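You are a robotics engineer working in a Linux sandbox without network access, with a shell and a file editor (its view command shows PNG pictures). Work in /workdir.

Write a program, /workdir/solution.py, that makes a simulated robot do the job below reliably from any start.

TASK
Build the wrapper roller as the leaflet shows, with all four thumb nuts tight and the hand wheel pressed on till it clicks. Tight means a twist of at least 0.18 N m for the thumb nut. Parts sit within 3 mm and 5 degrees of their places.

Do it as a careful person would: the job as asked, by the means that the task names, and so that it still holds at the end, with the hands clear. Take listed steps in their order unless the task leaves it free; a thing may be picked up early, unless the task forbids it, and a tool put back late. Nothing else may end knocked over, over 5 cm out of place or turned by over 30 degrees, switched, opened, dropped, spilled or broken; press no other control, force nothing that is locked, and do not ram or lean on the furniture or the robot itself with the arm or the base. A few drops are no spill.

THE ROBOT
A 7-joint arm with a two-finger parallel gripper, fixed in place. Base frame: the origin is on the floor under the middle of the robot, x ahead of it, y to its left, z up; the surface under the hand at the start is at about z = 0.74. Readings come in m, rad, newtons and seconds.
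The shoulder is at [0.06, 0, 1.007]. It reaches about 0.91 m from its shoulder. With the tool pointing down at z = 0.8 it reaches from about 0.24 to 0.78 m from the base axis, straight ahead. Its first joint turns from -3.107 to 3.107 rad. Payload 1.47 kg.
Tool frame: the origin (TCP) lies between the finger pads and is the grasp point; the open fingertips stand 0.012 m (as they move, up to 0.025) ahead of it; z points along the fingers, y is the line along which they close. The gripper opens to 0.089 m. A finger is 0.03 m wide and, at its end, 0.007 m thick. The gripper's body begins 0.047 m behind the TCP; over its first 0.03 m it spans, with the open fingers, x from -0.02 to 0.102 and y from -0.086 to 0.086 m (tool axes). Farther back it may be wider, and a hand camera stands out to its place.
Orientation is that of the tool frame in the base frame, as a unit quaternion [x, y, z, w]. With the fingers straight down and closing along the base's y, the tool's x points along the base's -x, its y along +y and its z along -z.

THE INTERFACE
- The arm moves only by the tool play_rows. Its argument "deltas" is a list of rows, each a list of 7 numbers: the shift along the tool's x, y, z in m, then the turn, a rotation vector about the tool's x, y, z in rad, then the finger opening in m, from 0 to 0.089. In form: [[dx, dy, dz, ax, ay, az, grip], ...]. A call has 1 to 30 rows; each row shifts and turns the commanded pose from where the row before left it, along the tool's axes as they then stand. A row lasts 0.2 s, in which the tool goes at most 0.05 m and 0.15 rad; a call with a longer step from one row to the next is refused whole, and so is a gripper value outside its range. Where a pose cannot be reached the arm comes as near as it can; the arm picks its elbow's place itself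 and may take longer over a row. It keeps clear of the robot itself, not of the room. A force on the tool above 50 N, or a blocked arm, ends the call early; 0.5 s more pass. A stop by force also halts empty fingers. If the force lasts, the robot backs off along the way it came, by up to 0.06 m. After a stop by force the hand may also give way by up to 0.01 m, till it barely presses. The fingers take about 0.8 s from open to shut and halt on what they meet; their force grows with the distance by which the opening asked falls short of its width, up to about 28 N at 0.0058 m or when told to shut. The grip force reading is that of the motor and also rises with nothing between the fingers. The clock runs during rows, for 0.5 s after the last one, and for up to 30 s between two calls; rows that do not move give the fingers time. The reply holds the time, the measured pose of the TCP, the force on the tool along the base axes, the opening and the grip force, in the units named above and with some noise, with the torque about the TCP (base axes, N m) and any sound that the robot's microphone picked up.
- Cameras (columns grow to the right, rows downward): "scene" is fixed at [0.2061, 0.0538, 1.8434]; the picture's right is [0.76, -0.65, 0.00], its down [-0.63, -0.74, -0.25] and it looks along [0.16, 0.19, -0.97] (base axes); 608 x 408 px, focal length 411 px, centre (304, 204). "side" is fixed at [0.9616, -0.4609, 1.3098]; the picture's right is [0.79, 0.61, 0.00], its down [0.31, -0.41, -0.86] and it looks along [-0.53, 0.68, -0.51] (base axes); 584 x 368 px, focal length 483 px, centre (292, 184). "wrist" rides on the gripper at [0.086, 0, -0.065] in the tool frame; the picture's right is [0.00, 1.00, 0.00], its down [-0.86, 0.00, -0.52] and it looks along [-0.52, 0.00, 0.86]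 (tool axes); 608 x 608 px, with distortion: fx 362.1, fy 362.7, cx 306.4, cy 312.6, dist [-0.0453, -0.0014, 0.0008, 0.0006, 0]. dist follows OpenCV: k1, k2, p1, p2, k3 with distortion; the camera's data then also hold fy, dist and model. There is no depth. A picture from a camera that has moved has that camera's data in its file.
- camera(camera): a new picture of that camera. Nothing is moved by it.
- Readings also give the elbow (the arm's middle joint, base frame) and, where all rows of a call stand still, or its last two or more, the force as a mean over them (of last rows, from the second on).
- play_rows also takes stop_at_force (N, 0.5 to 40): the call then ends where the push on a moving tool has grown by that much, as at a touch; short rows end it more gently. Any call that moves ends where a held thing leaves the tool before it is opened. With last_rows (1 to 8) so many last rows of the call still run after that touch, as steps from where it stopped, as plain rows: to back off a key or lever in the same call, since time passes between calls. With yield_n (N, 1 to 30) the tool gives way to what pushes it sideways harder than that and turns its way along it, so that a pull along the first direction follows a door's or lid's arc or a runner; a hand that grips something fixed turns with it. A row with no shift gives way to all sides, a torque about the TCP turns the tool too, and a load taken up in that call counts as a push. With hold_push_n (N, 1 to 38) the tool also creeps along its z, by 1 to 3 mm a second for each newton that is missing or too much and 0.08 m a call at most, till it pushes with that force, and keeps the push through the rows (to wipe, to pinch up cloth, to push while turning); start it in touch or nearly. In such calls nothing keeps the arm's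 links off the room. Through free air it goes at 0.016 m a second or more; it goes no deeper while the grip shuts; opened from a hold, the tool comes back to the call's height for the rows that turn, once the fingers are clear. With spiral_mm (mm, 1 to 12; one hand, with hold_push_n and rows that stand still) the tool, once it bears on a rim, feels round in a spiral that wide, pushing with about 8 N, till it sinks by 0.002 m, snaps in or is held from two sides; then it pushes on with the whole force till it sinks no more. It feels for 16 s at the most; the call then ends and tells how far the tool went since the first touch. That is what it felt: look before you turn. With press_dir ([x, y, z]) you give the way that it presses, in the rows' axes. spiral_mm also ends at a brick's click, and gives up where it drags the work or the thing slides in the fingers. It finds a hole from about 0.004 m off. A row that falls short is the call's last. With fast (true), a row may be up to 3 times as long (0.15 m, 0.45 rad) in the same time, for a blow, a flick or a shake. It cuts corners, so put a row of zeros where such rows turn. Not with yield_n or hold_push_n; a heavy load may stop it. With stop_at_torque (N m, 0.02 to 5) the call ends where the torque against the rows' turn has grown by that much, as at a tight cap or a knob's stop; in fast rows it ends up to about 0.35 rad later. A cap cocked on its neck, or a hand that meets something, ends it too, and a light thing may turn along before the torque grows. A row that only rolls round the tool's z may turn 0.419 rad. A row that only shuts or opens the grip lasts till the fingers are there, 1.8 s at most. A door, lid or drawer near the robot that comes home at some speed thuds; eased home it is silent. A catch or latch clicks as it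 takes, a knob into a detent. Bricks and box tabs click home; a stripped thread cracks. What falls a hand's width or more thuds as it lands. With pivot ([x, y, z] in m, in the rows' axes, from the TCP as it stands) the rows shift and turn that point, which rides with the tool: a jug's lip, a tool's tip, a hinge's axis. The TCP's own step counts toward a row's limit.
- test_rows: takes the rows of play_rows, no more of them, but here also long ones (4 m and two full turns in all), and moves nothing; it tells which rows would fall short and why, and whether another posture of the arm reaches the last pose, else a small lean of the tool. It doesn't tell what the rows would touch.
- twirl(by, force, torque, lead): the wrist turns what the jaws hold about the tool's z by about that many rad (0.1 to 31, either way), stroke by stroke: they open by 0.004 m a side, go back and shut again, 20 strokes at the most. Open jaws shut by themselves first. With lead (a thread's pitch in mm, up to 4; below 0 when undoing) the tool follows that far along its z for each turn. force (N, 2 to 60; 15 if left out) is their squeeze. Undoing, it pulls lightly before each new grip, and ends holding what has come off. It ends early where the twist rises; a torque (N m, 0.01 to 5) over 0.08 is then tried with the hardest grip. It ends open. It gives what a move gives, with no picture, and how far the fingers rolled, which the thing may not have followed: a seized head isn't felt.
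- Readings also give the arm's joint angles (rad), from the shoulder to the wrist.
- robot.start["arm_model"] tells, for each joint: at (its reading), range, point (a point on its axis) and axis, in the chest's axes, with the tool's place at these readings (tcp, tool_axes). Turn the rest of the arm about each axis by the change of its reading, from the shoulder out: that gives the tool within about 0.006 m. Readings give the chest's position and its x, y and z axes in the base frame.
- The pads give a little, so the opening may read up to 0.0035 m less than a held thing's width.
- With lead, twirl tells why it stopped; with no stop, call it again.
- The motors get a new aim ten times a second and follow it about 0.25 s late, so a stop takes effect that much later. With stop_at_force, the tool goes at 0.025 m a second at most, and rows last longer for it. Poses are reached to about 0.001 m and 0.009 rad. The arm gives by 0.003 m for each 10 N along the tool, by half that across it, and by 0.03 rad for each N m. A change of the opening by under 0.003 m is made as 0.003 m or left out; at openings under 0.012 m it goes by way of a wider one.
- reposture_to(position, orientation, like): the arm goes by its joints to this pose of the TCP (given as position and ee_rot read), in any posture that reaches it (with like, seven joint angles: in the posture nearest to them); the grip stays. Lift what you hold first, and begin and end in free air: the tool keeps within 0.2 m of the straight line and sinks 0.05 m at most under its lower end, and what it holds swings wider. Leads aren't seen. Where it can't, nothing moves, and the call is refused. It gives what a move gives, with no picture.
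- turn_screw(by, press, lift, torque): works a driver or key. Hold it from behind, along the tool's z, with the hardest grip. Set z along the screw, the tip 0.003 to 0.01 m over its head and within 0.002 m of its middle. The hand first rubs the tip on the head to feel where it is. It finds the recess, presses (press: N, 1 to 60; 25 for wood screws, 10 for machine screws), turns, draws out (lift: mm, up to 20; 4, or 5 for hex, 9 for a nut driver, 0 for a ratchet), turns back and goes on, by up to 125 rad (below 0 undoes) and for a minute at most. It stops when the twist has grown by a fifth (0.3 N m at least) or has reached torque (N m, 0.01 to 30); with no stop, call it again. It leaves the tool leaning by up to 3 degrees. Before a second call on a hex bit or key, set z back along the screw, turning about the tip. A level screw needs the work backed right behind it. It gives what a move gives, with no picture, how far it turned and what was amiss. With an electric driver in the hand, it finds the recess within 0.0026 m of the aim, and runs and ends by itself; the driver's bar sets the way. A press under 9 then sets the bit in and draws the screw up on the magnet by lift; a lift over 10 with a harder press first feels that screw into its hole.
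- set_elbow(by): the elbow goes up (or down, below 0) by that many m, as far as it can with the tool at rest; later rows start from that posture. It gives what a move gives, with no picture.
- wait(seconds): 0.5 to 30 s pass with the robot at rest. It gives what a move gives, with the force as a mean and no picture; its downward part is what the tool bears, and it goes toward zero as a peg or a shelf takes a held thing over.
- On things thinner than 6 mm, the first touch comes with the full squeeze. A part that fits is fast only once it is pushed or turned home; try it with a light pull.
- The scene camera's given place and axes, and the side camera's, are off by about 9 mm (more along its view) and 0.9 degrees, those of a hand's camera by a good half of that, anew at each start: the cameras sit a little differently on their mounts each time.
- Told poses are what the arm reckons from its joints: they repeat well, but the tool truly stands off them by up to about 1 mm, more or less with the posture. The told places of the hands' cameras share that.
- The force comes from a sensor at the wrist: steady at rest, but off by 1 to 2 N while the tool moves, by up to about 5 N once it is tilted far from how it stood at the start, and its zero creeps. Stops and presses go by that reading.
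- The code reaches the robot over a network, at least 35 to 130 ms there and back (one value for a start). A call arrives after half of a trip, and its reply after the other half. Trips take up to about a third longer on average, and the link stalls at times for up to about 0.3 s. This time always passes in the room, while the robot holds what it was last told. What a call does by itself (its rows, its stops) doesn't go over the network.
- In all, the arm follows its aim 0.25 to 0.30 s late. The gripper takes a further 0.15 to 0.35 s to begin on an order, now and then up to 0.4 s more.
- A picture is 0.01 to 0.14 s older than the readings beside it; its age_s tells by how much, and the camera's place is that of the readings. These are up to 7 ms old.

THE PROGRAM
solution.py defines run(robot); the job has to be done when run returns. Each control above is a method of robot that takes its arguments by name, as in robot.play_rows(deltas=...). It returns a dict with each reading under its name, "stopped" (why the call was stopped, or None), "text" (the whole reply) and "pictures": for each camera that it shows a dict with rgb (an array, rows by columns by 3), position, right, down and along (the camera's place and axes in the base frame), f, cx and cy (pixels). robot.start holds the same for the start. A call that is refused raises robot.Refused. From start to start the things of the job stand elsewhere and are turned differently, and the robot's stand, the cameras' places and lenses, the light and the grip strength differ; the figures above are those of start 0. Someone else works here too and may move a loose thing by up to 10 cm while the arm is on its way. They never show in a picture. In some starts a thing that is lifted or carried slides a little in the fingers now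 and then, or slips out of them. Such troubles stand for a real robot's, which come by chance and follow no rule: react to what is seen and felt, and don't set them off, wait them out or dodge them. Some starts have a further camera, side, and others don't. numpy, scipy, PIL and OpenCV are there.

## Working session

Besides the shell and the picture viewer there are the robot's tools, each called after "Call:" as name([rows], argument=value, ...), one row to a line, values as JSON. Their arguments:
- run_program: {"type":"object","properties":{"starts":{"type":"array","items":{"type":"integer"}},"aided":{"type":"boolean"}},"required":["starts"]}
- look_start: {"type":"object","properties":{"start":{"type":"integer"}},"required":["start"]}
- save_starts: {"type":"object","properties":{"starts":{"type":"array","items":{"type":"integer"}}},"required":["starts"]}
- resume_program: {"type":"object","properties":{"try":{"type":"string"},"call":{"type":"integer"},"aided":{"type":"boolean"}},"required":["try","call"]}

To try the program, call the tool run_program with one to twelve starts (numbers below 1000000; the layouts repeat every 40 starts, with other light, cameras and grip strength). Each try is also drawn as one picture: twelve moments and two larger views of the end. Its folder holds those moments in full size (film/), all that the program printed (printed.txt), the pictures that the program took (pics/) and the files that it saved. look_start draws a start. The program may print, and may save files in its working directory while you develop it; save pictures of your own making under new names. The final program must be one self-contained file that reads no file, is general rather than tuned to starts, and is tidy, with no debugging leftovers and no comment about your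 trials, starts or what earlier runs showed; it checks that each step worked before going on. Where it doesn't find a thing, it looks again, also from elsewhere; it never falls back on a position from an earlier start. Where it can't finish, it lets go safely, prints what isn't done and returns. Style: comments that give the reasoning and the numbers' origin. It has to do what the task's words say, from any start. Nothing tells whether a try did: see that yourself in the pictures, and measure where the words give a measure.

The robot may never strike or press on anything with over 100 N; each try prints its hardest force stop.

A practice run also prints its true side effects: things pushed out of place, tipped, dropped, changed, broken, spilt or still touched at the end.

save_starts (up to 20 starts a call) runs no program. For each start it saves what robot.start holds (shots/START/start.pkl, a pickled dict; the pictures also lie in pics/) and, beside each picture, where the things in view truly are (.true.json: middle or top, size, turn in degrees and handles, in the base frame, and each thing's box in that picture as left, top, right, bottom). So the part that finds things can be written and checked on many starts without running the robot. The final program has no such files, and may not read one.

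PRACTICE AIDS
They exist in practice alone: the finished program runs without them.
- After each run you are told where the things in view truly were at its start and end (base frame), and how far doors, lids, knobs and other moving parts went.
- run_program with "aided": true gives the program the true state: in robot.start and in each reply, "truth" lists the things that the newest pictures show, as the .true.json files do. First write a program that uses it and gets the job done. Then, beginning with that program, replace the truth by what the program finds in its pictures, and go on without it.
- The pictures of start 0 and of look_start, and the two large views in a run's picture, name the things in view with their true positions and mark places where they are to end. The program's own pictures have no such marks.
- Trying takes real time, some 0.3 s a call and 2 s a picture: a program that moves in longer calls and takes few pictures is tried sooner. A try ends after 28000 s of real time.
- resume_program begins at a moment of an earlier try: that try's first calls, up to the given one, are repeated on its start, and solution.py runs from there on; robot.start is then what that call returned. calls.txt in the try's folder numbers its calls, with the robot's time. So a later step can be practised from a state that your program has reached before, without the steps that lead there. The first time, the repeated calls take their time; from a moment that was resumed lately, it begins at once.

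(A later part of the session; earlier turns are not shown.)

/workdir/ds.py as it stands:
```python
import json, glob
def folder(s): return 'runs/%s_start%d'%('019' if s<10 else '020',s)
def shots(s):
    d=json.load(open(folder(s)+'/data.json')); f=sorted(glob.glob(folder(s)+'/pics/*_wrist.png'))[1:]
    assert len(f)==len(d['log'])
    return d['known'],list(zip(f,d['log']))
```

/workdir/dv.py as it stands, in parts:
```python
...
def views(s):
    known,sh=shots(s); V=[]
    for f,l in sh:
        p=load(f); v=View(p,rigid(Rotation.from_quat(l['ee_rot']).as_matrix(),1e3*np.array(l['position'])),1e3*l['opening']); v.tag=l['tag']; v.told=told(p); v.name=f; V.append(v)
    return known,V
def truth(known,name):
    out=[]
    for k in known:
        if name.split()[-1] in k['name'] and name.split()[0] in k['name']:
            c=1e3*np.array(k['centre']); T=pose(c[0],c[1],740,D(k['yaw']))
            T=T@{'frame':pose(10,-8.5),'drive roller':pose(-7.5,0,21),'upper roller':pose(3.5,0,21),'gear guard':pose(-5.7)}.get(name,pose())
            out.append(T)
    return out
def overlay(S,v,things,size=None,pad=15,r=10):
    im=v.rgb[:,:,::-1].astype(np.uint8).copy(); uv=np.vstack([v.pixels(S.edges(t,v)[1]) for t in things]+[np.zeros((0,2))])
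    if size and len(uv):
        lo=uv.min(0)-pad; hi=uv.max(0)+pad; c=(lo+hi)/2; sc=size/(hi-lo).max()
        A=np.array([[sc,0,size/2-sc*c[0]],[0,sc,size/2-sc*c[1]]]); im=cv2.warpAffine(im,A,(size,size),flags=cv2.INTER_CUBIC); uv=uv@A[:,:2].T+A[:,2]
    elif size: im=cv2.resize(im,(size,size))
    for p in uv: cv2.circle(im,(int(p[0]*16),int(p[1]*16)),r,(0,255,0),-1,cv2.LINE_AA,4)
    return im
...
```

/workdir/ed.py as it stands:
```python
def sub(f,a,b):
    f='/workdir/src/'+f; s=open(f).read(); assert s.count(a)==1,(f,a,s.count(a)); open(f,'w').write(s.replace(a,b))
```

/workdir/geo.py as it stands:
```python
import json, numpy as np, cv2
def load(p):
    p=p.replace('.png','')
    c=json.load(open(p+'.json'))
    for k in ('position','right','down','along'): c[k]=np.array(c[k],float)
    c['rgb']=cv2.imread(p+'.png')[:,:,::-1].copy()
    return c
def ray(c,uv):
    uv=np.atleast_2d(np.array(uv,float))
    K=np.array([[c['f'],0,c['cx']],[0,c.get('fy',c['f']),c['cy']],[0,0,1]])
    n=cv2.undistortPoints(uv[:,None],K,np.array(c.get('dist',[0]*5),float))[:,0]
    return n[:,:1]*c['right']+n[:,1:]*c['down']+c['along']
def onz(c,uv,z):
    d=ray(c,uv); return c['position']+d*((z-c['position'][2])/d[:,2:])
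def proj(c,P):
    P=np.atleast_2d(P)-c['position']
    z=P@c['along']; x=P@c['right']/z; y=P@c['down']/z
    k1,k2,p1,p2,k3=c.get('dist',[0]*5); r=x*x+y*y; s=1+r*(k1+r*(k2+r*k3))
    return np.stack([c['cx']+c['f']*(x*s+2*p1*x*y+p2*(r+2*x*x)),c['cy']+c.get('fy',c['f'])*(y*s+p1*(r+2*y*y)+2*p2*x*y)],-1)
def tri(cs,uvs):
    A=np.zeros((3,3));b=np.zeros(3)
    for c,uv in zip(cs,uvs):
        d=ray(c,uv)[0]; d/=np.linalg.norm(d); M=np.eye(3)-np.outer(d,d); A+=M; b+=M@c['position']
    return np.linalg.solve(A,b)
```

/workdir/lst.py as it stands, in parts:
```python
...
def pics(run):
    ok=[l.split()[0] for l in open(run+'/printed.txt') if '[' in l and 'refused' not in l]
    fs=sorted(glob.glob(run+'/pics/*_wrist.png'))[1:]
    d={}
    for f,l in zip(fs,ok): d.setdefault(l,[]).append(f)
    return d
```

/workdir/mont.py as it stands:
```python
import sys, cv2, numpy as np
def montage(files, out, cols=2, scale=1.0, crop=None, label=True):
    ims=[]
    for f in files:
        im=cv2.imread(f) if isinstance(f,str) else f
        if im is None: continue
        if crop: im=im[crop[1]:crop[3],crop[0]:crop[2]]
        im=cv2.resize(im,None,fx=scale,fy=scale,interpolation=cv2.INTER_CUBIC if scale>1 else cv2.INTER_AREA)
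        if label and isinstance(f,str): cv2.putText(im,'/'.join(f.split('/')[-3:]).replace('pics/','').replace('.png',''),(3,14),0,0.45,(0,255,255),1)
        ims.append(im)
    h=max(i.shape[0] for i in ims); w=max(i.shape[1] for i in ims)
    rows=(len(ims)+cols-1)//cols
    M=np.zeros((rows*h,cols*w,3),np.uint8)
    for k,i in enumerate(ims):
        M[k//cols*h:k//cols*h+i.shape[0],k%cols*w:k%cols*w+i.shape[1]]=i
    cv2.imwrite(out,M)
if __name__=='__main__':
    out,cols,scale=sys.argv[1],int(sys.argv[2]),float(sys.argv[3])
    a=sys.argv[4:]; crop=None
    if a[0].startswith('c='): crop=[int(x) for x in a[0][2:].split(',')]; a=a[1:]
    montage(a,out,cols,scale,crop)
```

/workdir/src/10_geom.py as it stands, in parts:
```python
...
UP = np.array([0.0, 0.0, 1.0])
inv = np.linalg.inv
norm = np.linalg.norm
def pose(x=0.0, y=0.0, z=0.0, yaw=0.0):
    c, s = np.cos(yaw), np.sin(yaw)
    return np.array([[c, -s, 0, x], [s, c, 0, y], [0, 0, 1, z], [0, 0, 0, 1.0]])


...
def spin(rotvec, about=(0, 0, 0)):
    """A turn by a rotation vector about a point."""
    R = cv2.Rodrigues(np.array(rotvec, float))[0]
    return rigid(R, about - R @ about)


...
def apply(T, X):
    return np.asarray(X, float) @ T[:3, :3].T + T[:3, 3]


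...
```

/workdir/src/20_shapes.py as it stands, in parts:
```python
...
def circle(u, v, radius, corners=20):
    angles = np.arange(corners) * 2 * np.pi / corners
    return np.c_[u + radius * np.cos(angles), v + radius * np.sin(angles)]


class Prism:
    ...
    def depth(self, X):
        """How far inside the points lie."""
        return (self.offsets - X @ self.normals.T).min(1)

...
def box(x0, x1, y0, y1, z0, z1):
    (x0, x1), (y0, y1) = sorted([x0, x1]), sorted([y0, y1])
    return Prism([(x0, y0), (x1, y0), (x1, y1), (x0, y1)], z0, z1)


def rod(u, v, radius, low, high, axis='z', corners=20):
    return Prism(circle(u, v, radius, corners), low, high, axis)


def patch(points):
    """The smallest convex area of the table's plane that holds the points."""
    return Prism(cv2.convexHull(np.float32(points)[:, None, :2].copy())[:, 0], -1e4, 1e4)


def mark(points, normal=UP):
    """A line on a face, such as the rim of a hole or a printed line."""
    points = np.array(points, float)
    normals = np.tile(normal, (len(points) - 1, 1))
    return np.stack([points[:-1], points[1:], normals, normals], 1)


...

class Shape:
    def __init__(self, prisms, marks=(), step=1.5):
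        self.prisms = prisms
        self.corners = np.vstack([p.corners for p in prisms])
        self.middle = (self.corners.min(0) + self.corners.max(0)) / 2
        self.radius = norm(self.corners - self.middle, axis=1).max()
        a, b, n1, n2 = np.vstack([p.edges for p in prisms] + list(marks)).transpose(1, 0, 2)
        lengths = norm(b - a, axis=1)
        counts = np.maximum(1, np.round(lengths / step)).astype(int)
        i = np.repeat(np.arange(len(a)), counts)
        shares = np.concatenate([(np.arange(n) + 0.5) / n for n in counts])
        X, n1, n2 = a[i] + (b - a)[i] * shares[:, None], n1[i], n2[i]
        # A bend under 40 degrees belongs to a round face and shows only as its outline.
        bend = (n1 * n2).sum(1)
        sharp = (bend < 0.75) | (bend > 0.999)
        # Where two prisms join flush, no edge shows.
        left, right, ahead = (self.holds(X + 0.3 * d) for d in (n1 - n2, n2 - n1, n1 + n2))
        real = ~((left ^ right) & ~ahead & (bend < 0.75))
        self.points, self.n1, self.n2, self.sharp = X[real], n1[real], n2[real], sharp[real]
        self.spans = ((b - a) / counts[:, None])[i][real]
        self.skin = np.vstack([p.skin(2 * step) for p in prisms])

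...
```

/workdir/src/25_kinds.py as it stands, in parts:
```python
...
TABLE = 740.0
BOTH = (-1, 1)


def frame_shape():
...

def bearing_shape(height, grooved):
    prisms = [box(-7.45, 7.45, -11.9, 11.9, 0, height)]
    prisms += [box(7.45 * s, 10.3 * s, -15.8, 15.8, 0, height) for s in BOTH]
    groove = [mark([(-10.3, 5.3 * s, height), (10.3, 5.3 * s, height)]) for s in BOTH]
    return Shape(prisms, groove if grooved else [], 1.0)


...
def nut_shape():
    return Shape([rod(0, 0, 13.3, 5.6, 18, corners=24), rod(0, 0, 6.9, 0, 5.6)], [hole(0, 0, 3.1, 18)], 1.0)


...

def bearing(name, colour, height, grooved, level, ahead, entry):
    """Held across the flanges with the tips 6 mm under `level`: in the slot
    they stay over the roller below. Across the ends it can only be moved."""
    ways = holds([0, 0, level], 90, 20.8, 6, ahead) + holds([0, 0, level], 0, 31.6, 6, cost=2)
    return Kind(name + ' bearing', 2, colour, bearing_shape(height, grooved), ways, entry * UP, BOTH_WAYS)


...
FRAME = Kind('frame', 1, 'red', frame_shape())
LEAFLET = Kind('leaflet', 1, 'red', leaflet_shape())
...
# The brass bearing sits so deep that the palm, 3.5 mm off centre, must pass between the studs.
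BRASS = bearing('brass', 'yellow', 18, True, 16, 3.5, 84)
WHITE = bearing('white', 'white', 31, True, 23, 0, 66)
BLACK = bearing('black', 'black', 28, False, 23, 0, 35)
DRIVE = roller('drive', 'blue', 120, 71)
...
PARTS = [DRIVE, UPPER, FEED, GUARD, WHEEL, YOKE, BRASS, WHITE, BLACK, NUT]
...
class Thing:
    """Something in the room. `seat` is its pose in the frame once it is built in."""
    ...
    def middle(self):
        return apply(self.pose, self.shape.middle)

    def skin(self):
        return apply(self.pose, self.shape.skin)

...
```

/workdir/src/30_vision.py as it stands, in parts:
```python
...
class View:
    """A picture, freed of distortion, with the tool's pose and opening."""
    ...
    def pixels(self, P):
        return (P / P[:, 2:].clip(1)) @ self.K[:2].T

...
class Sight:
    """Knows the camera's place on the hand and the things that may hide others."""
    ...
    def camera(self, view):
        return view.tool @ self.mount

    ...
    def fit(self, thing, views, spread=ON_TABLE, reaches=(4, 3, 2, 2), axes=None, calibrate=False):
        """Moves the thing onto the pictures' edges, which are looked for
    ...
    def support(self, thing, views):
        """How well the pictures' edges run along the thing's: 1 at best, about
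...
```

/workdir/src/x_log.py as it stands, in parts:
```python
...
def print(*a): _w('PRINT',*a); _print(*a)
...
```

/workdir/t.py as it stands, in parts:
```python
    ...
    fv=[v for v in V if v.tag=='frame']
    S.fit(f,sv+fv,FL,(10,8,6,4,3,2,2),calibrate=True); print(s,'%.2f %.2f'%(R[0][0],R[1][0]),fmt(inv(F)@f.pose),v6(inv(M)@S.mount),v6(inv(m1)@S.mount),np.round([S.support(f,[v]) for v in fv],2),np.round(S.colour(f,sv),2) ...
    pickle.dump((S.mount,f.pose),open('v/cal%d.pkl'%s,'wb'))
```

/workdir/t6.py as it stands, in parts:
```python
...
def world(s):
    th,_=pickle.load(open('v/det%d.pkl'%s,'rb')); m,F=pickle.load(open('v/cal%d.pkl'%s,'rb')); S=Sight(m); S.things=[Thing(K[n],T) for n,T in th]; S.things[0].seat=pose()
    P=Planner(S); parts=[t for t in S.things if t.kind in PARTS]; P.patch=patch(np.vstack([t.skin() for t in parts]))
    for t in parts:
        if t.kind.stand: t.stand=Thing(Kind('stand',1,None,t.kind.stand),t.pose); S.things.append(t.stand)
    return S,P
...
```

```bash
cd /workdir; cat > lg.sh <<'EOF'
#!/bin/bash
# lg.sh folder pattern before after
grep -B${3:-3} -A${4:-3} -E "$2" /workdir/runs/$1/log.txt | sed -e 's/the tool went since the first touch/went/; s/stopped in row/row/; s/the twist at the wrist rose to the torque asked for/TORQUE/; s/; the commanded.*//; s/, / /g' | cut -c1-${W:-175}
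EOF
chmod +x lg.sh; echo S2; ./lg.sh 022_start2 "PRINT" 4 4;  echo S2 nuts; ./lg.sh 022_start2 "TAKE thumb" 0 16 | head -36; ./lg.sh 022_start2 "TAKE feed" 0 40; echo S3; ./lg.sh 022_start3 "PRINT a move" 2 4; echo S4;  ./lg.sh 022_start4 "TAKE thumb" 0 26
```

```text
S2
t 556 c374     short 1.0
t 560 c376 TAKE yoke final hold 7 [366.0 303.0 740.0]
t 574 c385     shut [-193.9 -71.7 37.2] F[-0.1 0.2 1.1] T[0.05 0.0 -0.02] o14.0 g28 q7 0.4 
t 577 c387     stop [-194.3 -72.5 174.7] F[0.8 0.3 0.2] T[-0.03 0.14 -0.02] o0.0 g21 q7 0.4 row 4: the held thing left the tool
t 577 c387 PRINT a move was stopped: row 4: the held thing left the tool
t 578 c388 SEARCH yoke [365.7 302.3 877.5 | -0.3 0.1 114.2] p44 true-est [-1.0 0.1 -137.5]
t 594 c401     now ['[502.7 76.7 740.0 | 0.0 0.0 64.1]' '[353.9 306.1 740.0 | 0.0 -0.0 155.5]']
t 594 c401 TAKE yoke final hold 7 [503.0 77.0 740.0]
t 616 c417     shut [59.4 -148.3 36.8] F[0.6 -0.2 0.8] T[0.0 0.1 -0.01] o14.0 g28 q7 0.5 
--
t1705 c806     twirl [86.8 28.1 170.7] F[0.4 -0.0 1.2] T[-0.02 0.05 -0.02] o0.0 g18 q7 -0.5 fingers rolled: 0.0 | strokes: 0 | stopped: the grip shut on nothing
t1715 c816     stop [84.4 27.1 169.3] F[0.3 -0.3 3.4] T[0.07 0.1 -0.03] o0.0 g18 q7 -0.4 fingers rolled: 0.0 | strokes: 0 | stopped: the jaws are shut and hold nothing
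t1715 c816     twirl [84.4 27.1 169.3] F[0.3 -0.3 3.4] T[0.07 0.1 -0.03] o0.0 g18 q7 -0.4 fingers rolled: 0.0 | strokes: 0 | stopped: the jaws are shut and hold nothing
t1725 c826     stop [85.9 27.5 169.3] F[0.3 -1.9 4.8] T[-0.02 0.14 0.0] o0.0 g18 q7 -0.7 row 2: TOUCH
t1725 c826 PRINT a move was stopped: row 2: the force on the tool changed by as much as was asked
t1729 c828 SKIP no thumb nut can be taken
t1729 c828 TAKE feed table final hold 1 [763.0 138.0 740.0]
t1753 c844     shut [209.2 73.5 72.6] F[0.7 -0.2 0.8] T[0.07 0.05 -0.01] o52.0 g28 q7 1.0 
t1780 c851     frame p67 [-0.3 -0.3 -0.1 | 0.0 0.0 0.1] 0.75
S2 nuts
t 700 c475 TAKE thumb nut final hold 4 [431.0 212.0 740.0]
t 728 c492     shut [-82.3 -98.4 31.0] F[0.2 -0.4 0.2] T[0.05 0.03 -0.01] o26.7 g28 q7 1.9 
t 739 c498     frame p55 [0.1 0.4 0.1 | 0.0 0.0 0.4] 0.67
t 739 c498     load  p55 [-0.7 -0.1 0.7 | 0.0 2.3 -0.0] 0.67 o26.7 true-est [150.4 130.3 -168.4]
t 742 c501     frame p56 [0.1 0.0 -0.1 | -0.0 0.0 -0.0] 0.68
t 742 c501     load  p56 [-0.2 -0.0 0.3 | 0.0 0.5 -0.0] 0.72 o26.7 true-est [150.0 129.9 -143.4]
t 747 c506     stop [-84.5 -22.8 168.0] F[-0.3 0.5 1.8] T[0.02 -0.05 0.0] o26.7 g28 q7 -0.2 row 3: TOUCH
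t 747 c506     short 4.0
t 755 c507     stop [-85.4 -23.3 162.5] F[-0.6 0.2 1.3] T[0.01 -0.02 0.03] o26.5 g28 q7 -0.2 went: [-0.0014 -0.0003 -0.005] | row 3: it sank and bears again or is held from tw
t 756 c508     stop [-85.5 -23.4 162.5] F[-0.4 -0.1 2.1] T[-0.0 -0.06 0.02] o26.5 g28 q7 -0.2 row 1: TOUCH
t 756 c508     short -1.5
t 812 c513     twirl [-85.3 -28.1 164.7] F[0.2 -0.1 1.2] T[0.02 0.02 -0.02] o39.3 g0 q7 -0.2 fingers rolled: 12.566 | strokes: 6
t 871 c523     twirl [-85.8 -28.1 165.4] F[-0.2 0.2 1.1] T[-0.03 -0.03 -0.0] o39.3 g0 q7 -0.2 fingers rolled: 12.566 | strokes: 6
t 924 c526     twirl [-84.8 -28.7 166.0] F[-0.1 -0.1 1.3] T[0.03 -0.03 -0.01] o39.3 g0 q7 -0.2 fingers rolled: 12.566 | strokes: 6
t 945 c536     stop [-85.2 -27.9 165.9] F[0.2 -0.1 1.1] T[0.03 0.01 -0.02] o39.3 g0 q7 0.1 fingers rolled: 0.192 | strokes: 2 | stopped: TORQUE
t 956 c547     shut [-85.1 -28.6 158.3] F[-1.6 -0.9 1.1] T[0.18 0.01 -0.03] o26.5 g28 q7 -0.5 
t 958 c549     torque [0.25 0.31]
t 960 c551 TAKE thumb nut final hold 0 [675.0 96.0 740.0]
t 992 c568     shut [174.9 -17.8 31.3] F[0.7 -0.3 1.4] T[0.05 0.1 -0.01] o26.0 g28 q7 2.0 
t1003 c575     frame p58 [0.1 -0.4 0.1 | -0.0 -0.0 0.1] 0.81
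t1003 c575     load  p58 [-0.5 -0.1 -0.8 | -0.0 -2.6 0.0] 0.49 o26.0 true-est [-1.0 0.1 0.2]
t1006 c578     frame p59 [-0.0 0.2 0.0 | 0.0 -0.0 0.0] 0.83
t1006 c578     load  p59 [-0.2 -0.0 1.0 | -0.0 1.0 -0.0] 0.46 o26.0 true-est [-0.4 0.5 1.0]
t1016 c588     stop [-84.6 27.8 167.8] F[0.5 -1.2 1.3] T[0.04 0.1 -0.02] o26.0 g28 q7 -0.3 row 3: TOUCH
t1016 c588     short 3.7
t1024 c589     stop [-85.1 27.2 163.0] F[0.7 0.1 1.8] T[0.03 0.13 0.0] o26.0 g28 q7 -0.3 went: [-0.0009 -0.0003 -0.0047] | row 3: it sank and bears again or is held from two s
t1025 c590     short -1.1
t1077 c601     twirl [-85.5 27.7 164.3] F[0.1 -0.4 1.0] T[0.07 0.01 -0.02] o39.3 g0 q7 2.8 fingers rolled: 12.566 | strokes: 5
t1141 c611     twirl [-85.3 27.5 165.3] F[0.6 0.1 1.3] T[-0.01 0.09 -0.01] o39.3 g0 q7 -0.2 fingers rolled: 12.566 | strokes: 6
t1200 c621     twirl [-85.2 27.9 164.8] F[0.7 0.1 1.3] T[-0.01 0.11 -0.02] o39.3 g0 q7 -0.2 fingers rolled: 12.566 | strokes: 6
t1221 c631     stop [-85.2 27.9 165.8] F[1.1 0.2 1.2] T[-0.01 0.15 -0.01] o39.3 g0 q7 0.2 fingers rolled: 0.192 | strokes: 2 | stopped: TORQUE
t1226 c635     shut [-85.2 28.1 158.3] F[-0.1 -1.4 3.3] T[0.04 0.05 0.04] o26.5 g28 q7 -0.4 
t1229 c639     torque [0.05 0.19 0.18 0.28]
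t1232 c641 TAKE thumb nut final hold 0 [271.0 200.0 740.0]
t1256 c658     shut [-195.1 -210.4 31.4] F[0.8 0.0 1.5] T[-0.0 0.11 -0.02] o26.7 g28 q7 0.2 
t1262 c663     frame p61 [-0.1 0.3 -0.4 | 0.0 -0.0 -0.3] 0.75
t1729 c828 TAKE feed table final hold 1 [763.0 138.0 740.0]
t1753 c844     shut [209.2 73.5 72.6] F[0.7 -0.2 0.8] T[0.07 0.05 -0.01] o52.0 g28 q7 1.0 
t1780 c851     frame p67 [-0.3 -0.3 -0.1 | 0.0 0.0 0.1] 0.75
t1780 c851     load  p67 [-1.1 -0.2 1.5 | 0.0 1.0 0.0] 0.75 o52.0 true-est [-0.7 -0.2 -0.7]
t1783 c854     frame p68 [0.1 0.0 -0.2 | -0.0 0.0 0.0] 0.84
t1783 c854     load  p68 [-0.1 -0.1 0.1 | -0.0 0.3 0.1] 0.79 o52.0 true-est [-0.7 -0.3 -0.8]
t1788 c859     stop [0.5 53.5 105.7] F[0.2 1.0 0.5] T[-0.11 -0.01 -0.0] o52.0 g28 q7 -2.0 row 5: TOUCH
t1788 c859     short 16.8
t1792 c860     stop [0.8 54.0 90.0] F[0.3 0.3 1.4] T[0.05 0.05 0.01] o52.0 g28 q7 -2.0 went: [0.0005 0.0001 -0.0157] | row 3: it sank and bears again or is held from two sides
t1793 c861     short 1.0
t1796 c863 TAKE hand wheel final hold 15 [614.0 2.0 772.0]
t1834 c881     shut [200.5 -126.8 45.5] F[0.1 -0.6 1.0] T[0.07 -0.02 -0.02] o55.5 g27 q7 0.4 
t1840 c886     frame p70 [0.7 0.4 -0.0 | 0.0 0.0 0.1] 0.72
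t1840 c886     load  p70 [-0.8 -0.1 -1.7 | -0.0 0.1 0.0] 0.59 o55.5 
t1843 c889     frame p71 [-0.5 0.2 0.1 | -0.0 -0.0 -0.0] 0.62
t1843 c889     load  p71 [0.0 -0.0 0.0 | -0.0 0.2 0.0] 0.61 o55.5 
t1852 c898     stop [121.0 -0.7 69.9] F[4.4 -0.6 -0.1] T[0.12 0.09 -0.03] o55.5 g28 q7 0.8 heard: snap
t1852 c898     short -1.1
t1857 c901 END cpu 212
S3
t 162 c 92     shut [-53.9 -179.2 34.8] F[0.3 -0.0 0.3] T[0.02 0.02 0.0] o20.7 g28 q7 -1.4 
t 165 c 94     stop [-53.8 -179.4 180.8] F[-0.3 -0.1 0.2] T[0.01 -0.04 -0.0] o0.0 g23 q7 -1.4 row 4: the held thing left the tool
t 165 c 94 PRINT a move was stopped: row 4: the held thing left the tool
t 167 c 95 SEARCH brass bearing [307.6 233.0 885.8 | 0.2 -0.3 33.1] p17 true-est [-0.5 -0.4 -145.8]
t 248 c161     now ['[128.4 418.4 740.0 | 0.0 -0.0 82.9]']
t 248 c161 TAKE brass bearing final hold 0 [128.0 418.0 740.0]
t 278 c177     shut [-317.5 -175.7 35.1] F[0.3 -0.0 0.1] T[-0.01 0.01 0.01] o20.7 g28 q7 1.6 
S4
t 646 c447 TAKE thumb nut final hold 0 [257.0 355.0 740.0]
t 665 c457     shut [-211.6 -194.4 31.3] F[-0.3 0.2 -0.6] T[-0.03 -0.06 -0.0] o26.8 g28 q7 0.0 
t 671 c462     frame p51 [0.3 -0.4 -0.3 | -0.0 0.0 0.3] 0.71
t 671 c462     load  p51 [-0.4 -0.0 0.3 | -0.0 -0.1 -0.0] 0.51 o26.8 true-est [-4.8 -165.4 -169.3]
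t 674 c465     frame p52 [0.2 0.3 -0.0 | 0.0 -0.0 0.1] 0.73
t 674 c465     load  p52 [-0.4 -0.0 0.4 | -0.0 -0.3 -0.0] 0.52 o26.8 true-est [-5.4 -164.3 -144.3]
t 684 c475     stop [-86.0 -27.3 163.5] F[-0.2 0.2 0.5] T[0.03 -0.04 0.01] o26.8 g28 q7 -0.1 row 4: TOUCH
t 684 c475     short -1.1
t 746 c487     twirl [-85.8 -26.8 165.7] F[-0.4 0.6 -0.7] T[-0.09 -0.05 -0.0] o40.9 g0 q7 -0.0 fingers rolled: 12.566 | strokes: 6
t 807 c497     twirl [-85.8 -27.1 164.7] F[-0.5 0.6 -0.6] T[-0.1 -0.07 -0.0] o40.9 g0 q7 -0.0 fingers rolled: 12.566 | strokes: 6
t 867 c507     twirl [-85.9 -26.9 165.7] F[-0.5 0.5 -0.1] T[-0.08 -0.09 -0.01] o40.9 g0 q7 0.0 fingers rolled: 12.566 | strokes: 6
t 878 c517     stop [-84.4 -27.8 171.1] F[-0.4 0.4 -0.1] T[-0.07 -0.07 -0.01] o0.0 g18 q7 0.0 fingers rolled: 0.0 | strokes: 0 | stopped: the grip shut on nothing
t 878 c517     twirl [-84.4 -27.8 171.1] F[-0.4 0.4 -0.1] T[-0.07 -0.07 -0.01] o0.0 g18 q7 0.0 fingers rolled: 0.0 | strokes: 0 | stopped: the grip shut on nothing
t 888 c527     stop [-85.2 -29.6 168.6] F[0.3 1.5 2.6] T[0.02 -0.11 -0.0] o0.0 g18 q7 0.0 fingers rolled: 0.0 | strokes: 0 | stopped: the jaws are shut and hold nothing
t 888 c527     twirl [-85.2 -29.6 168.6] F[0.3 1.5 2.6] T[0.02 -0.11 -0.0] o0.0 g18 q7 0.0 fingers rolled: 0.0 | strokes: 0 | stopped: the jaws are shut and hold nothing
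t 898 c537     stop [-84.7 -28.0 168.4] F[-1.0 -1.9 3.3] T[-0.08 -0.1 -0.0] o0.0 g18 q7 -0.2 row 2: TOUCH
t 898 c537 PRINT a move was stopped: row 2: the force on the tool changed by as much as was asked
t 902 c539 TAKE thumb nut final hold 0 [400.0 156.0 740.0]
t 929 c555     shut [25.3 -247.5 31.8] F[-0.4 0.9 0.1] T[-0.14 -0.05 -0.0] o26.5 g28 q7 -0.0 
t 937 c561     frame p54 [-0.3 -0.3 0.0 | -0.0 -0.0 0.0] 0.76
t 937 c561     load  p54 [-1.7 0.0 1.6 | 0.0 2.7 -0.0] 0.57 o26.5 true-est [-1.4 2.8 2.0]
t 940 c564     frame p55 [0.0 -0.2 0.1 | -0.0 -0.0 -0.1] 0.73
t 940 c564     load  p55 [-0.6 -0.0 0.6 | -0.0 0.6 0.0] 0.62 o26.5 true-est [-0.8 3.2 2.8]
t 944 c567     stop [-84.7 -24.1 175.8] F[-0.4 0.6 0.8] T[-0.14 -0.06 -0.0] o26.5 g28 q7 -0.1 row 4: TOUCH
t 944 c567     short 9.9
t 962 c569     stop [-87.1 -20.8 175.6] F[-0.2 -0.2 0.5] T[-0.03 -0.01 -0.0] o26.5 g28 q7 -0.1 row 3: TOUCH
t 962 c569     short 9.7
t 980 c571     stop [-86.6 -16.4 175.4] F[-0.8 -0.7 3.0] T[-0.11 -0.1 -0.0] o26.5 g27 q7 -0.0 row 4: TOUCH
t 980 c571     short 9.5
t 998 c572 PRINT the thumb nut did not go home
t 998 c572 SKIP a part is still in the hand
t 998 c572 PRINT Not done: a part is still in the hand.
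t 999 c573 END cpu 152
```

```bash
cd /workdir; echo S5;  ./lg.sh 022_start5 "TAKE thumb" 0 26 | tail -22; echo S7; ./lg.sh 022_start7 "TAKE drive" 0 26; grep -h "short" runs/022*/log.txt | awk '{printf "%s ",$NF}'; grep -h torque\ \\[ runs/022*/log.txt
```

```text
S5
t1245 c661     stop [-84.7 27.9 168.0] F[-0.8 -0.1 0.7] T[0.02 -0.11 -0.0] o0.0 g18 q7 -0.2 fingers rolled: 0.0 | strokes: 0 | stopped: the grip shut on nothing
t1245 c661     twirl [-84.7 27.9 168.0] F[-0.8 -0.1 0.7] T[0.02 -0.11 -0.0] o0.0 g18 q7 -0.2 fingers rolled: 0.0 | strokes: 0 | stopped: the grip shut on nothing
t1256 c671     stop [-85.3 26.3 168.2] F[-1.1 -0.2 1.0] T[-0.02 -0.13 -0.0] o0.0 g19 q7 -0.2 fingers rolled: 0.0 | strokes: 0 | stopped: the jaws are shut and hold nothing
t1256 c671     twirl [-85.3 26.3 168.2] F[-1.1 -0.2 1.0] T[-0.02 -0.13 -0.0] o0.0 g19 q7 -0.2 fingers rolled: 0.0 | strokes: 0 | stopped: the jaws are shut and hold nothing
t1266 c681     stop [-85.2 26.9 168.0] F[0.0 -0.0 1.2] T[0.03 -0.08 -0.01] o0.0 g18 q7 -0.4 row 2: TOUCH
t1266 c681 PRINT a move was stopped: row 2: the force on the tool changed by as much as was asked
t1269 c683 TAKE thumb nut final hold 0 [362.0 -403.0 740.0]
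t1301 c700     shut [214.0 -164.0 31.2] F[-0.5 0.1 0.7] T[0.01 -0.07 0.01] o26.1 g28 q7 -0.0 
t1308 c705     frame p64 [0.1 -0.6 -0.2 | -0.0 -0.0 -0.1] 0.73
t1308 c705     load  p64 [-1.7 0.2 2.0 | -0.0 2.6 -0.0] 0.63 o26.1 true-est [2.7 3.4 2.4]
t1311 c708     frame p65 [-0.9 0.6 -0.0 | 0.0 0.0 0.1] 0.69
t1311 c708     load  p65 [-0.2 0.1 0.3 | -0.0 0.6 -0.0] 0.64 o26.1 true-est [2.7 2.9 3.0]
t1321 c718     stop [-84.0 31.5 175.6] F[-0.6 -0.5 1.1] T[0.05 -0.08 -0.0] o26.1 g28 q7 0.4 row 3: TOUCH
t1321 c718     short 9.6
t1340 c720     stop [-83.6 34.3 175.4] F[-0.4 -0.2 0.7] T[0.01 -0.08 0.01] o26.1 g28 q7 0.3 row 3: TOUCH
t1340 c720     short 9.4
t1358 c722     stop [-78.5 34.2 175.3] F[-0.5 0.4 1.0] T[-0.02 -0.06 0.02] o26.1 g28 q7 0.3 row 3: TOUCH
t1358 c722     short 9.3
t1375 c723 PRINT the thumb nut did not go home
t1375 c723 SKIP a part is still in the hand
t1375 c723 PRINT Not done: a part is still in the hand.
t1377 c724 END cpu 182
S7
t 219 c145 TAKE drive roller final hold 1 [323.0 519.0 761.0]
t 242 c161     shut [-297.6 34.8 37.1] F[0.9 0.5 0.1] T[0.04 0.09 0.01] o29.5 g28 q7 1.7 
t 252 c167     frame p24 [0.3 0.2 0.1 | -0.0 -0.0 0.1] 0.73
t 252 c167     load  p24 [0.7 0.5 -0.8 | 0.0 0.6 0.2] 0.63 o29.5 true-est [-1.5 -0.9 -2.9]
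t 255 c170     frame p25 [-0.2 0.2 0.2 | 0.0 -0.0 0.0] 0.78
t 255 c170     load  p25 [-0.9 0.2 1.0 | -0.0 -0.5 -0.1] 0.76 o29.5 true-est [-0.1 -0.2 -2.6]
t 266 c179     stop [0.5 -0.1 76.8] F[0.4 -0.1 -2.3] T[0.01 0.03 0.01] o29.5 g28 q7 1.3 row 15: TOUCH
t 266 c179     short 3.9
t 274 c180     stop [0.3 -2.3 76.4] F[0.6 1.5 -1.9] T[0.01 0.11 0.01] o29.5 g28 q7 1.3 went: [-0.0021 -0.0015 0.0] | row 3: it sank and bears again or is held from two sides
t 275 c181     stop [0.6 -1.2 76.6] F[0.6 -0.5 0.1] T[-0.01 0.06 0.03] o29.5 g28 q7 1.3 row 2: TOUCH
t 275 c181     short 3.7
t 283 c182     stop [-0.7 -0.7 76.5] F[0.8 -0.5 -1.9] T[0.04 0.06 0.08] o29.5 g28 q7 1.4 went: [-0.0007 0.0012 -0.0001] | row 3: it sank and bears again or is held from two si
t 284 c183     stop [-0.3 0.1 76.4] F[0.5 -0.4 -2.2] T[-0.01 0.06 0.01] o29.5 g28 q7 1.4 row 2: TOUCH
t 284 c183     short 3.5
t 292 c184     stop [2.3 -2.3 76.2] F[0.6 0.9 -1.5] T[0.05 0.05 -0.06] o29.5 g28 q7 1.3 went: [0.0004 -0.0038 0.0] | row 3: it sank and bears again or is held from two sides
t 292 c184 PRINT the drive roller did not go home
t 292 c184 SKIP a part is still in the hand
t 292 c184 PRINT Not done: a part is still in the hand.
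t 294 c185 END cpu 111
14.2 0.5 2.5 0.4 0.5 2.8 2.2 -0.2 0.2 1.0 1.5 2.6 0.8 4.0 -1.5 3.7 -1.1 3.2 -1.5 3.7 -1.1 16.8 1.0 -1.1 76.0 -0.4 -0.9 15.2 14.9 15.0 11.5 0.8 2.6 2.2 0.7 0.8 2.5 2.2 0.2 -0.0 -1.0 2.4 1.4 -1.1 9.9 9.7 9.5 15.0 -0.7 -0.2 2.2 0.1 0.7 0.6 -0.2 -0.4 -0.2 1.8 2.1 1.5 -1.9 9.6 9.4 9.3 73.6 -0.1 15.6 0.1 0.4 56.5 0.1 0.2 12.6 -0.3 -0.0 0.0 19.0 0.5 1.0 4.2 -2.0 4.9 -0.2 3.5 -2.4 3.8 -2.0 16.8 0.8 -1.0 12.9 6.4 3.9 3.7 3.5 t 958 c549     torque [0.25, 0.31]
t1229 c639     torque [0.05, 0.19, 0.18, 0.28]
t1488 c732     torque [0.25, 0.21, 0.18, 0.13, 0.25, 0.25, 0.32]
t1010 c594     torque [0.33]
t 996 c608     torque [0.09, 0.12, 0.18, 0.16, 0.2, 0.31]
t1265 c697     torque [0.23, 0.28]
t1540 c790     torque [0.11, 0.08, 0.2, 0.27]
t1834 c888     torque [0.2, 0.12, 0.1, 0.2, 0.34]
```

```bash
cd /workdir; for f in runs/02[12]*/log.txt; do awk '/TAKE/{k=$0} /stop \[|short/{ if (k ~ /brass/ && k ~ /final/) print}' $f | sed 's/.*stop//; s/F\[.*q7//; s/stopped.*//; s/.*short/ short/' | tr '\n' ' '; echo; done; cat > rv.py <<'EOF'
"replay helpers for logged runs"
from dv import *
K={k.name:k for k in PARTS+[FRAME,LEAFLET]}
class Run:
    def __init__(s,folder):
        s.d='/workdir/runs/'+folder; s.st=pickle.load(open(s.d+'/states.pkl','rb')); s.pics=sorted(glob.glob(s.d+'/pics/*_wrist.png'),key=lambda f:int(f.split('/')[-1].split('_')[0]))[1:]
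        s.by={x['pic']:x for x in s.st}
    def at(s,n):
        x=s.by[n]; v=View(load(s.pics[n-1]),x['tool'],x['opening']); S=Sight(x['told']); S.mount=x['mount']; held=None
        for name,T,seated,h in x['things']:
            if name=='stand': continue
            t=Thing(K[name],T); t.seat=inv(x['things'][0][1])@T if seated else None; S.things.append(t)
            if h: held=t
        return S,v,held,x
EOF
cat > t7.py <<'EOF'
from rv import *
ims=[]
for f,n in (('022_start4',54),('022_start5',64),('022_start2',58),('022_start4',51),('022_start2',55),('022_start7',24)):
    S,v,h,x=Run(f).at(n); ims.append(overlay(S,v,[h],400,30,14))
montage(ims,'v/a.png',3)
EOF
python3 t7.py
```

```text
ped in row 18: TOUCH  short -0.6 ped in row 17: TOUCH  short 16.0 
ped in row 4: the held thing left the tool ped in row 16: TOUCH  short 16.3 ped in row 17: TOUCH  short 10.2 
ped in row 17: TOUCH  short 14.2 ped in row 18: TOUCH  short 0.5 
ped in row 4: the held thing left the tool ped in row 4: TOUCH  short 76.0 ped in row 3: it sank and bears again, or is held from two sides ped in row 1: TOUCH  short -0.4 
ped in row 17: TOUCH  short 11.5 ped in row 18: TOUCH  short 0.8 
ped in row 17: TOUCH  short 15.0  short -0.2 
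ped in row 4: TOUCH  short 73.6 ped in row 3: it sank and bears again, or is held from two sides ped in row 1: TOUCH  short -0.1 ped in row 16: TOUCH  short 15.6 
ped in row 17: TOUCH  short 12.9 ped in row 18: TOUCH  short 6.4 
```

View /workdir/v/a.png

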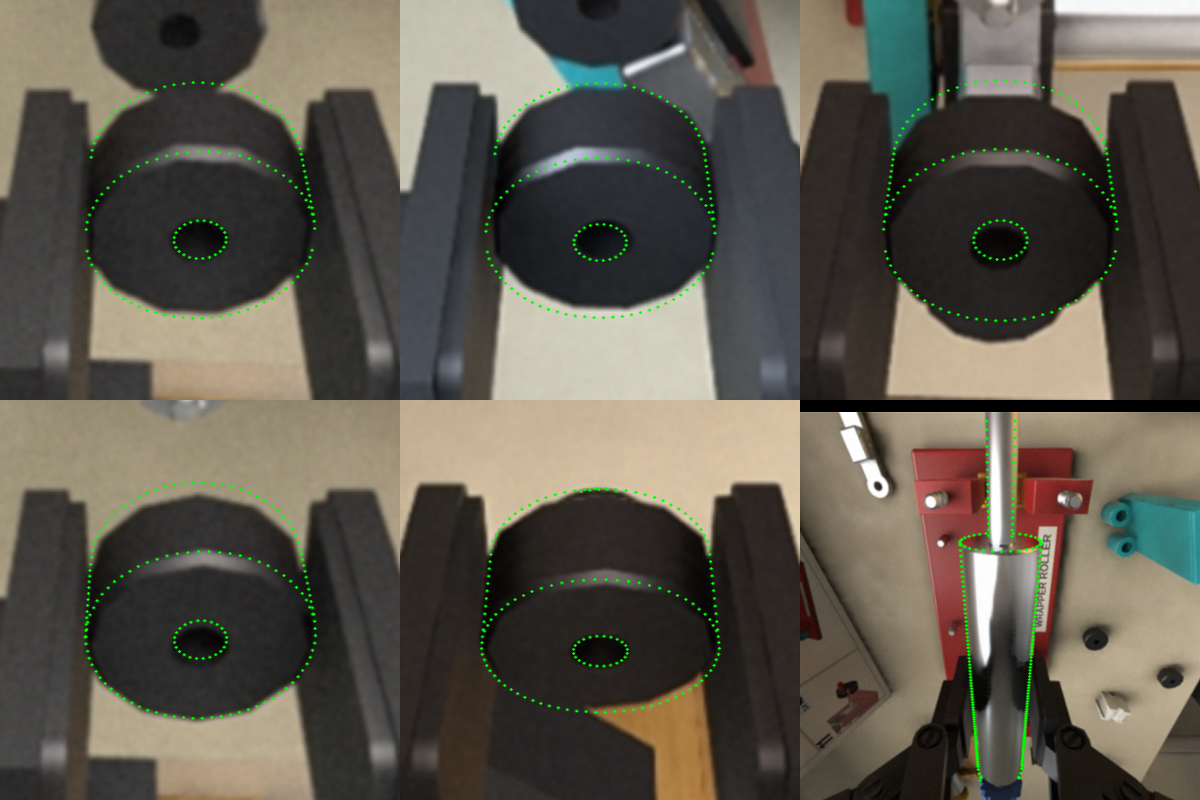

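```bash
cd /workdir; python3 - <<'EOF'
from ed import *
sub('20_shapes.py','''class Shape:
    def __init__(self, prisms, marks=(), step=1.5):
''','''class Shape:
    """`grooves` only take away the edges that they cut through."""

    def __init__(self, prisms, marks=(), step=1.5, grooves=()):
''')
sub('20_shapes.py','''(bend < 0.75))
''','''(bend < 0.75))
        for groove in grooves:
            real &= groove.depth(X) < 0.3
''')
sub('25_kinds.py','''def bearing_shape(height, grooved):
    prisms = [box(-7.45, 7.45, -11.9, 11.9, 0, height)]
    prisms += [box(7.45 * s, 10.3 * s, -15.8, 15.8, 0, height) for s in BOTH]
    groove = [mark([(-10.3, 5.3 * s, height), (10.3, 5.3 * s, height)]) for s in BOTH]
    return Shape(prisms, groove if grooved else [], 1.0)
''','''def bearing_shape(height, shafts):
    """Only the grooves for the shafts, at the given heights, tell its top from its bottom."""
    prisms = [box(-7.45, 7.45, -11.9, 11.9, 0, height)]
    prisms += [box(7.45 * s, 10.3 * s, -15.8, 15.8, 0, height) for s in BOTH]
    marks = []
    for z, s in itertools.product(shafts, BOTH):
        rim = mark([(10.3 * s, *p) for p in np.tile(circle(0, z, GROOVE, 32), (2, 1))[:33]], [s, 0, 0])
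        face = height * (z > 0)
        marks += [rim[abs(rim[:, :2, 2].mean(1) - height / 2) < height / 2],
                  mark([(x, GROOVE * s, face) for x in (-10.3, 10.3)], np.sign(z) * UP)]
    return Shape(prisms, marks, 1.0, [rod(0, z, GROOVE, -11, 11, 'x') for z in shafts])
''')
sub('25_kinds.py',"BOTH = (-1, 1)\n","BOTH = (-1, 1)\nGROOVE = 5.2\n")
sub('25_kinds.py',"def bearing(name, colour, height, grooved, level","def bearing(name, colour, height, shafts, level")
sub('25_kinds.py',"bearing_shape(height, grooved), ways","bearing_shape(height, shafts), ways")
sub('25_kinds.py',"18, True, 16","18, [17], 16")
sub('25_kinds.py',"31, True, 23","31, [-1, 30], 23")
sub('25_kinds.py',"28, False, 23","28, [-1], 23")
sub('25_kinds.py',"rod(0, 0, 13.3, 5.6, 18, corners=24), rod(0, 0, 6.9, 0, 5.6)]","rod(0, 0, 12.9, 6.4, 17.5, corners=24), rod(0, 0, 6.9, 0, 6.4)]")
EOF
cat > t7.py <<'EOF'
from rv import *
from scipy.spatial import ConvexHull
for k in PARTS:
    sh=k.shape; c=sh.skin.mean(0); H=ConvexHull(sh.corners); out=[]; seen=[]
    for e in np.unique(np.round(H.equations,3),axis=0):
        n,d=e[:3],e[3]; P=sh.corners[abs(sh.corners@n+d)<.25]
        R=Rotation.align_vectors([UP],[-n])[0].as_matrix(); Q=P@R.T
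        try: m=patch(Q).depth((R@c)[None])[0]
        except Exception: continue
        if m>.5 and not any(np.dot(S[:3,:3]@n,o)>.97 for S,_ in k.alike for o in seen): seen.append(n); out.append('%s m%.0f h%.0f'%(np.round(-n,2).tolist(),m,-(c@n+d)))
    print(k.name,np.round(c),out[:9] if 'roller' not in k.name else '')
ims=[]
for s in (3,7,12):
    known,V=views(s); m,F=pickle.load(open('v/cal%d.pkl'%s,'rb')); S=Sight(m)
    for k in (BRASS,WHITE,BLACK):
        for v in [v for v in V if v.tag==k.name]:
            ts=[Thing(k,T) for T in truth(known,k.name)]; t=min(ts,key=lambda t:norm(v.pixels(apply(inv(S.camera(v)),[t.middle()]))-304))
            S.fit(t,[v],reaches=(6,4,3,2)); im=overlay(S,v,[t],220,10,12); a=S.support(t,[v]); t.pose=t.pose@spin([np.pi,0,0],k.shape.middle); S.fit(t,[v],reaches=(3,2))
            cv2.putText(im,'%.2f %.2f'%(a,S.support(t,[v])),(3,14),0,.5,(0,0,255)); ims.append(im)
montage(ims,'v/a.png',6)
EOF
python3 t7.py
```

```text
drive roller [-3. -0. -0.] 
upper roller [-7. -0. -0.] 
feed table [-0. -0. 38.] ['[0.99, -0.0, 0.16] m12 h62', '[0.0, 0.98, 0.18] m21 h22', '[-0.0, -0.0, 1.0] m15 h38', '[-0.0, -0.0, -1.0] m26 h36']
gear guard [12. -0. 42.] ['[0.97, -0.0, -0.24] m16 h16', '[0.0, 1.0, -0.0] m9 h23', '[0.0, 0.0, 1.0] m9 h42', '[0.0, 0.0, -1.0] m2 h57', '[0.0, -1.0, -0.0] m9 h23', '[-1.0, 0.0, 0.0] m23 h9']
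hand wheel [ 4. -0.  3.] ['[1.0, 0.0, -0.0] m25 h13', '[0.0, 0.77, 0.63] m1 h30', '[-0.0, 0.77, -0.63] m1 h26', '[-0.0, 0.1, 1.0] m2 h30', '[0.0, 0.1, -1.0] m2 h25', '[0.0, -0.63, 0.77] m1 h30', '[-0.0, -0.63, -0.77] m1 h26', '[-0.25, 0.44, -0.86] m1 h26', '[-0.25, -0.44, -0.86] m1 h26']
yoke [-0. -0.  6.] ['[1.0, -0.0, -0.0] m2 h9', '[0.97, 0.0, -0.26] m1 h9', '[0.0, 0.0, 1.0] m9 h6', '[0.0, -0.0, -1.0] m6 h14']
brass bearing [-0. -0.  9.] ['[1.0, -0.0, -0.0] m9 h10', '[-0.0, 1.0, -0.0] m9 h16', '[0.0, 0.0, 1.0] m10 h9', '[-0.0, -0.0, -1.0] m10 h9']
white bearing [ 0.  0. 16.] ['[1.0, -0.0, -0.0] m15 h10', '[-0.0, 1.0, -0.0] m10 h16', '[0.0, 0.0, 1.0] m10 h16', '[-0.0, -0.0, -1.0] m10 h16']
black bearing [ 0.  0. 14.] ['[1.0, -0.0, -0.0] m14 h10', '[-0.0, 1.0, -0.0] m10 h16', '[0.0, 0.0, 1.0] m10 h14', '[-0.0, -0.0, -1.0] m10 h14']
thumb nut [-0.  0. 10.] ['[0.99, 0.13, 0.0] m2 h13', '[0.73, 0.1, 0.68] m1 h12', '[-0.0, 0.0, 1.0] m7 h10', '[0.0, -0.0, -1.0] m13 h8']
```

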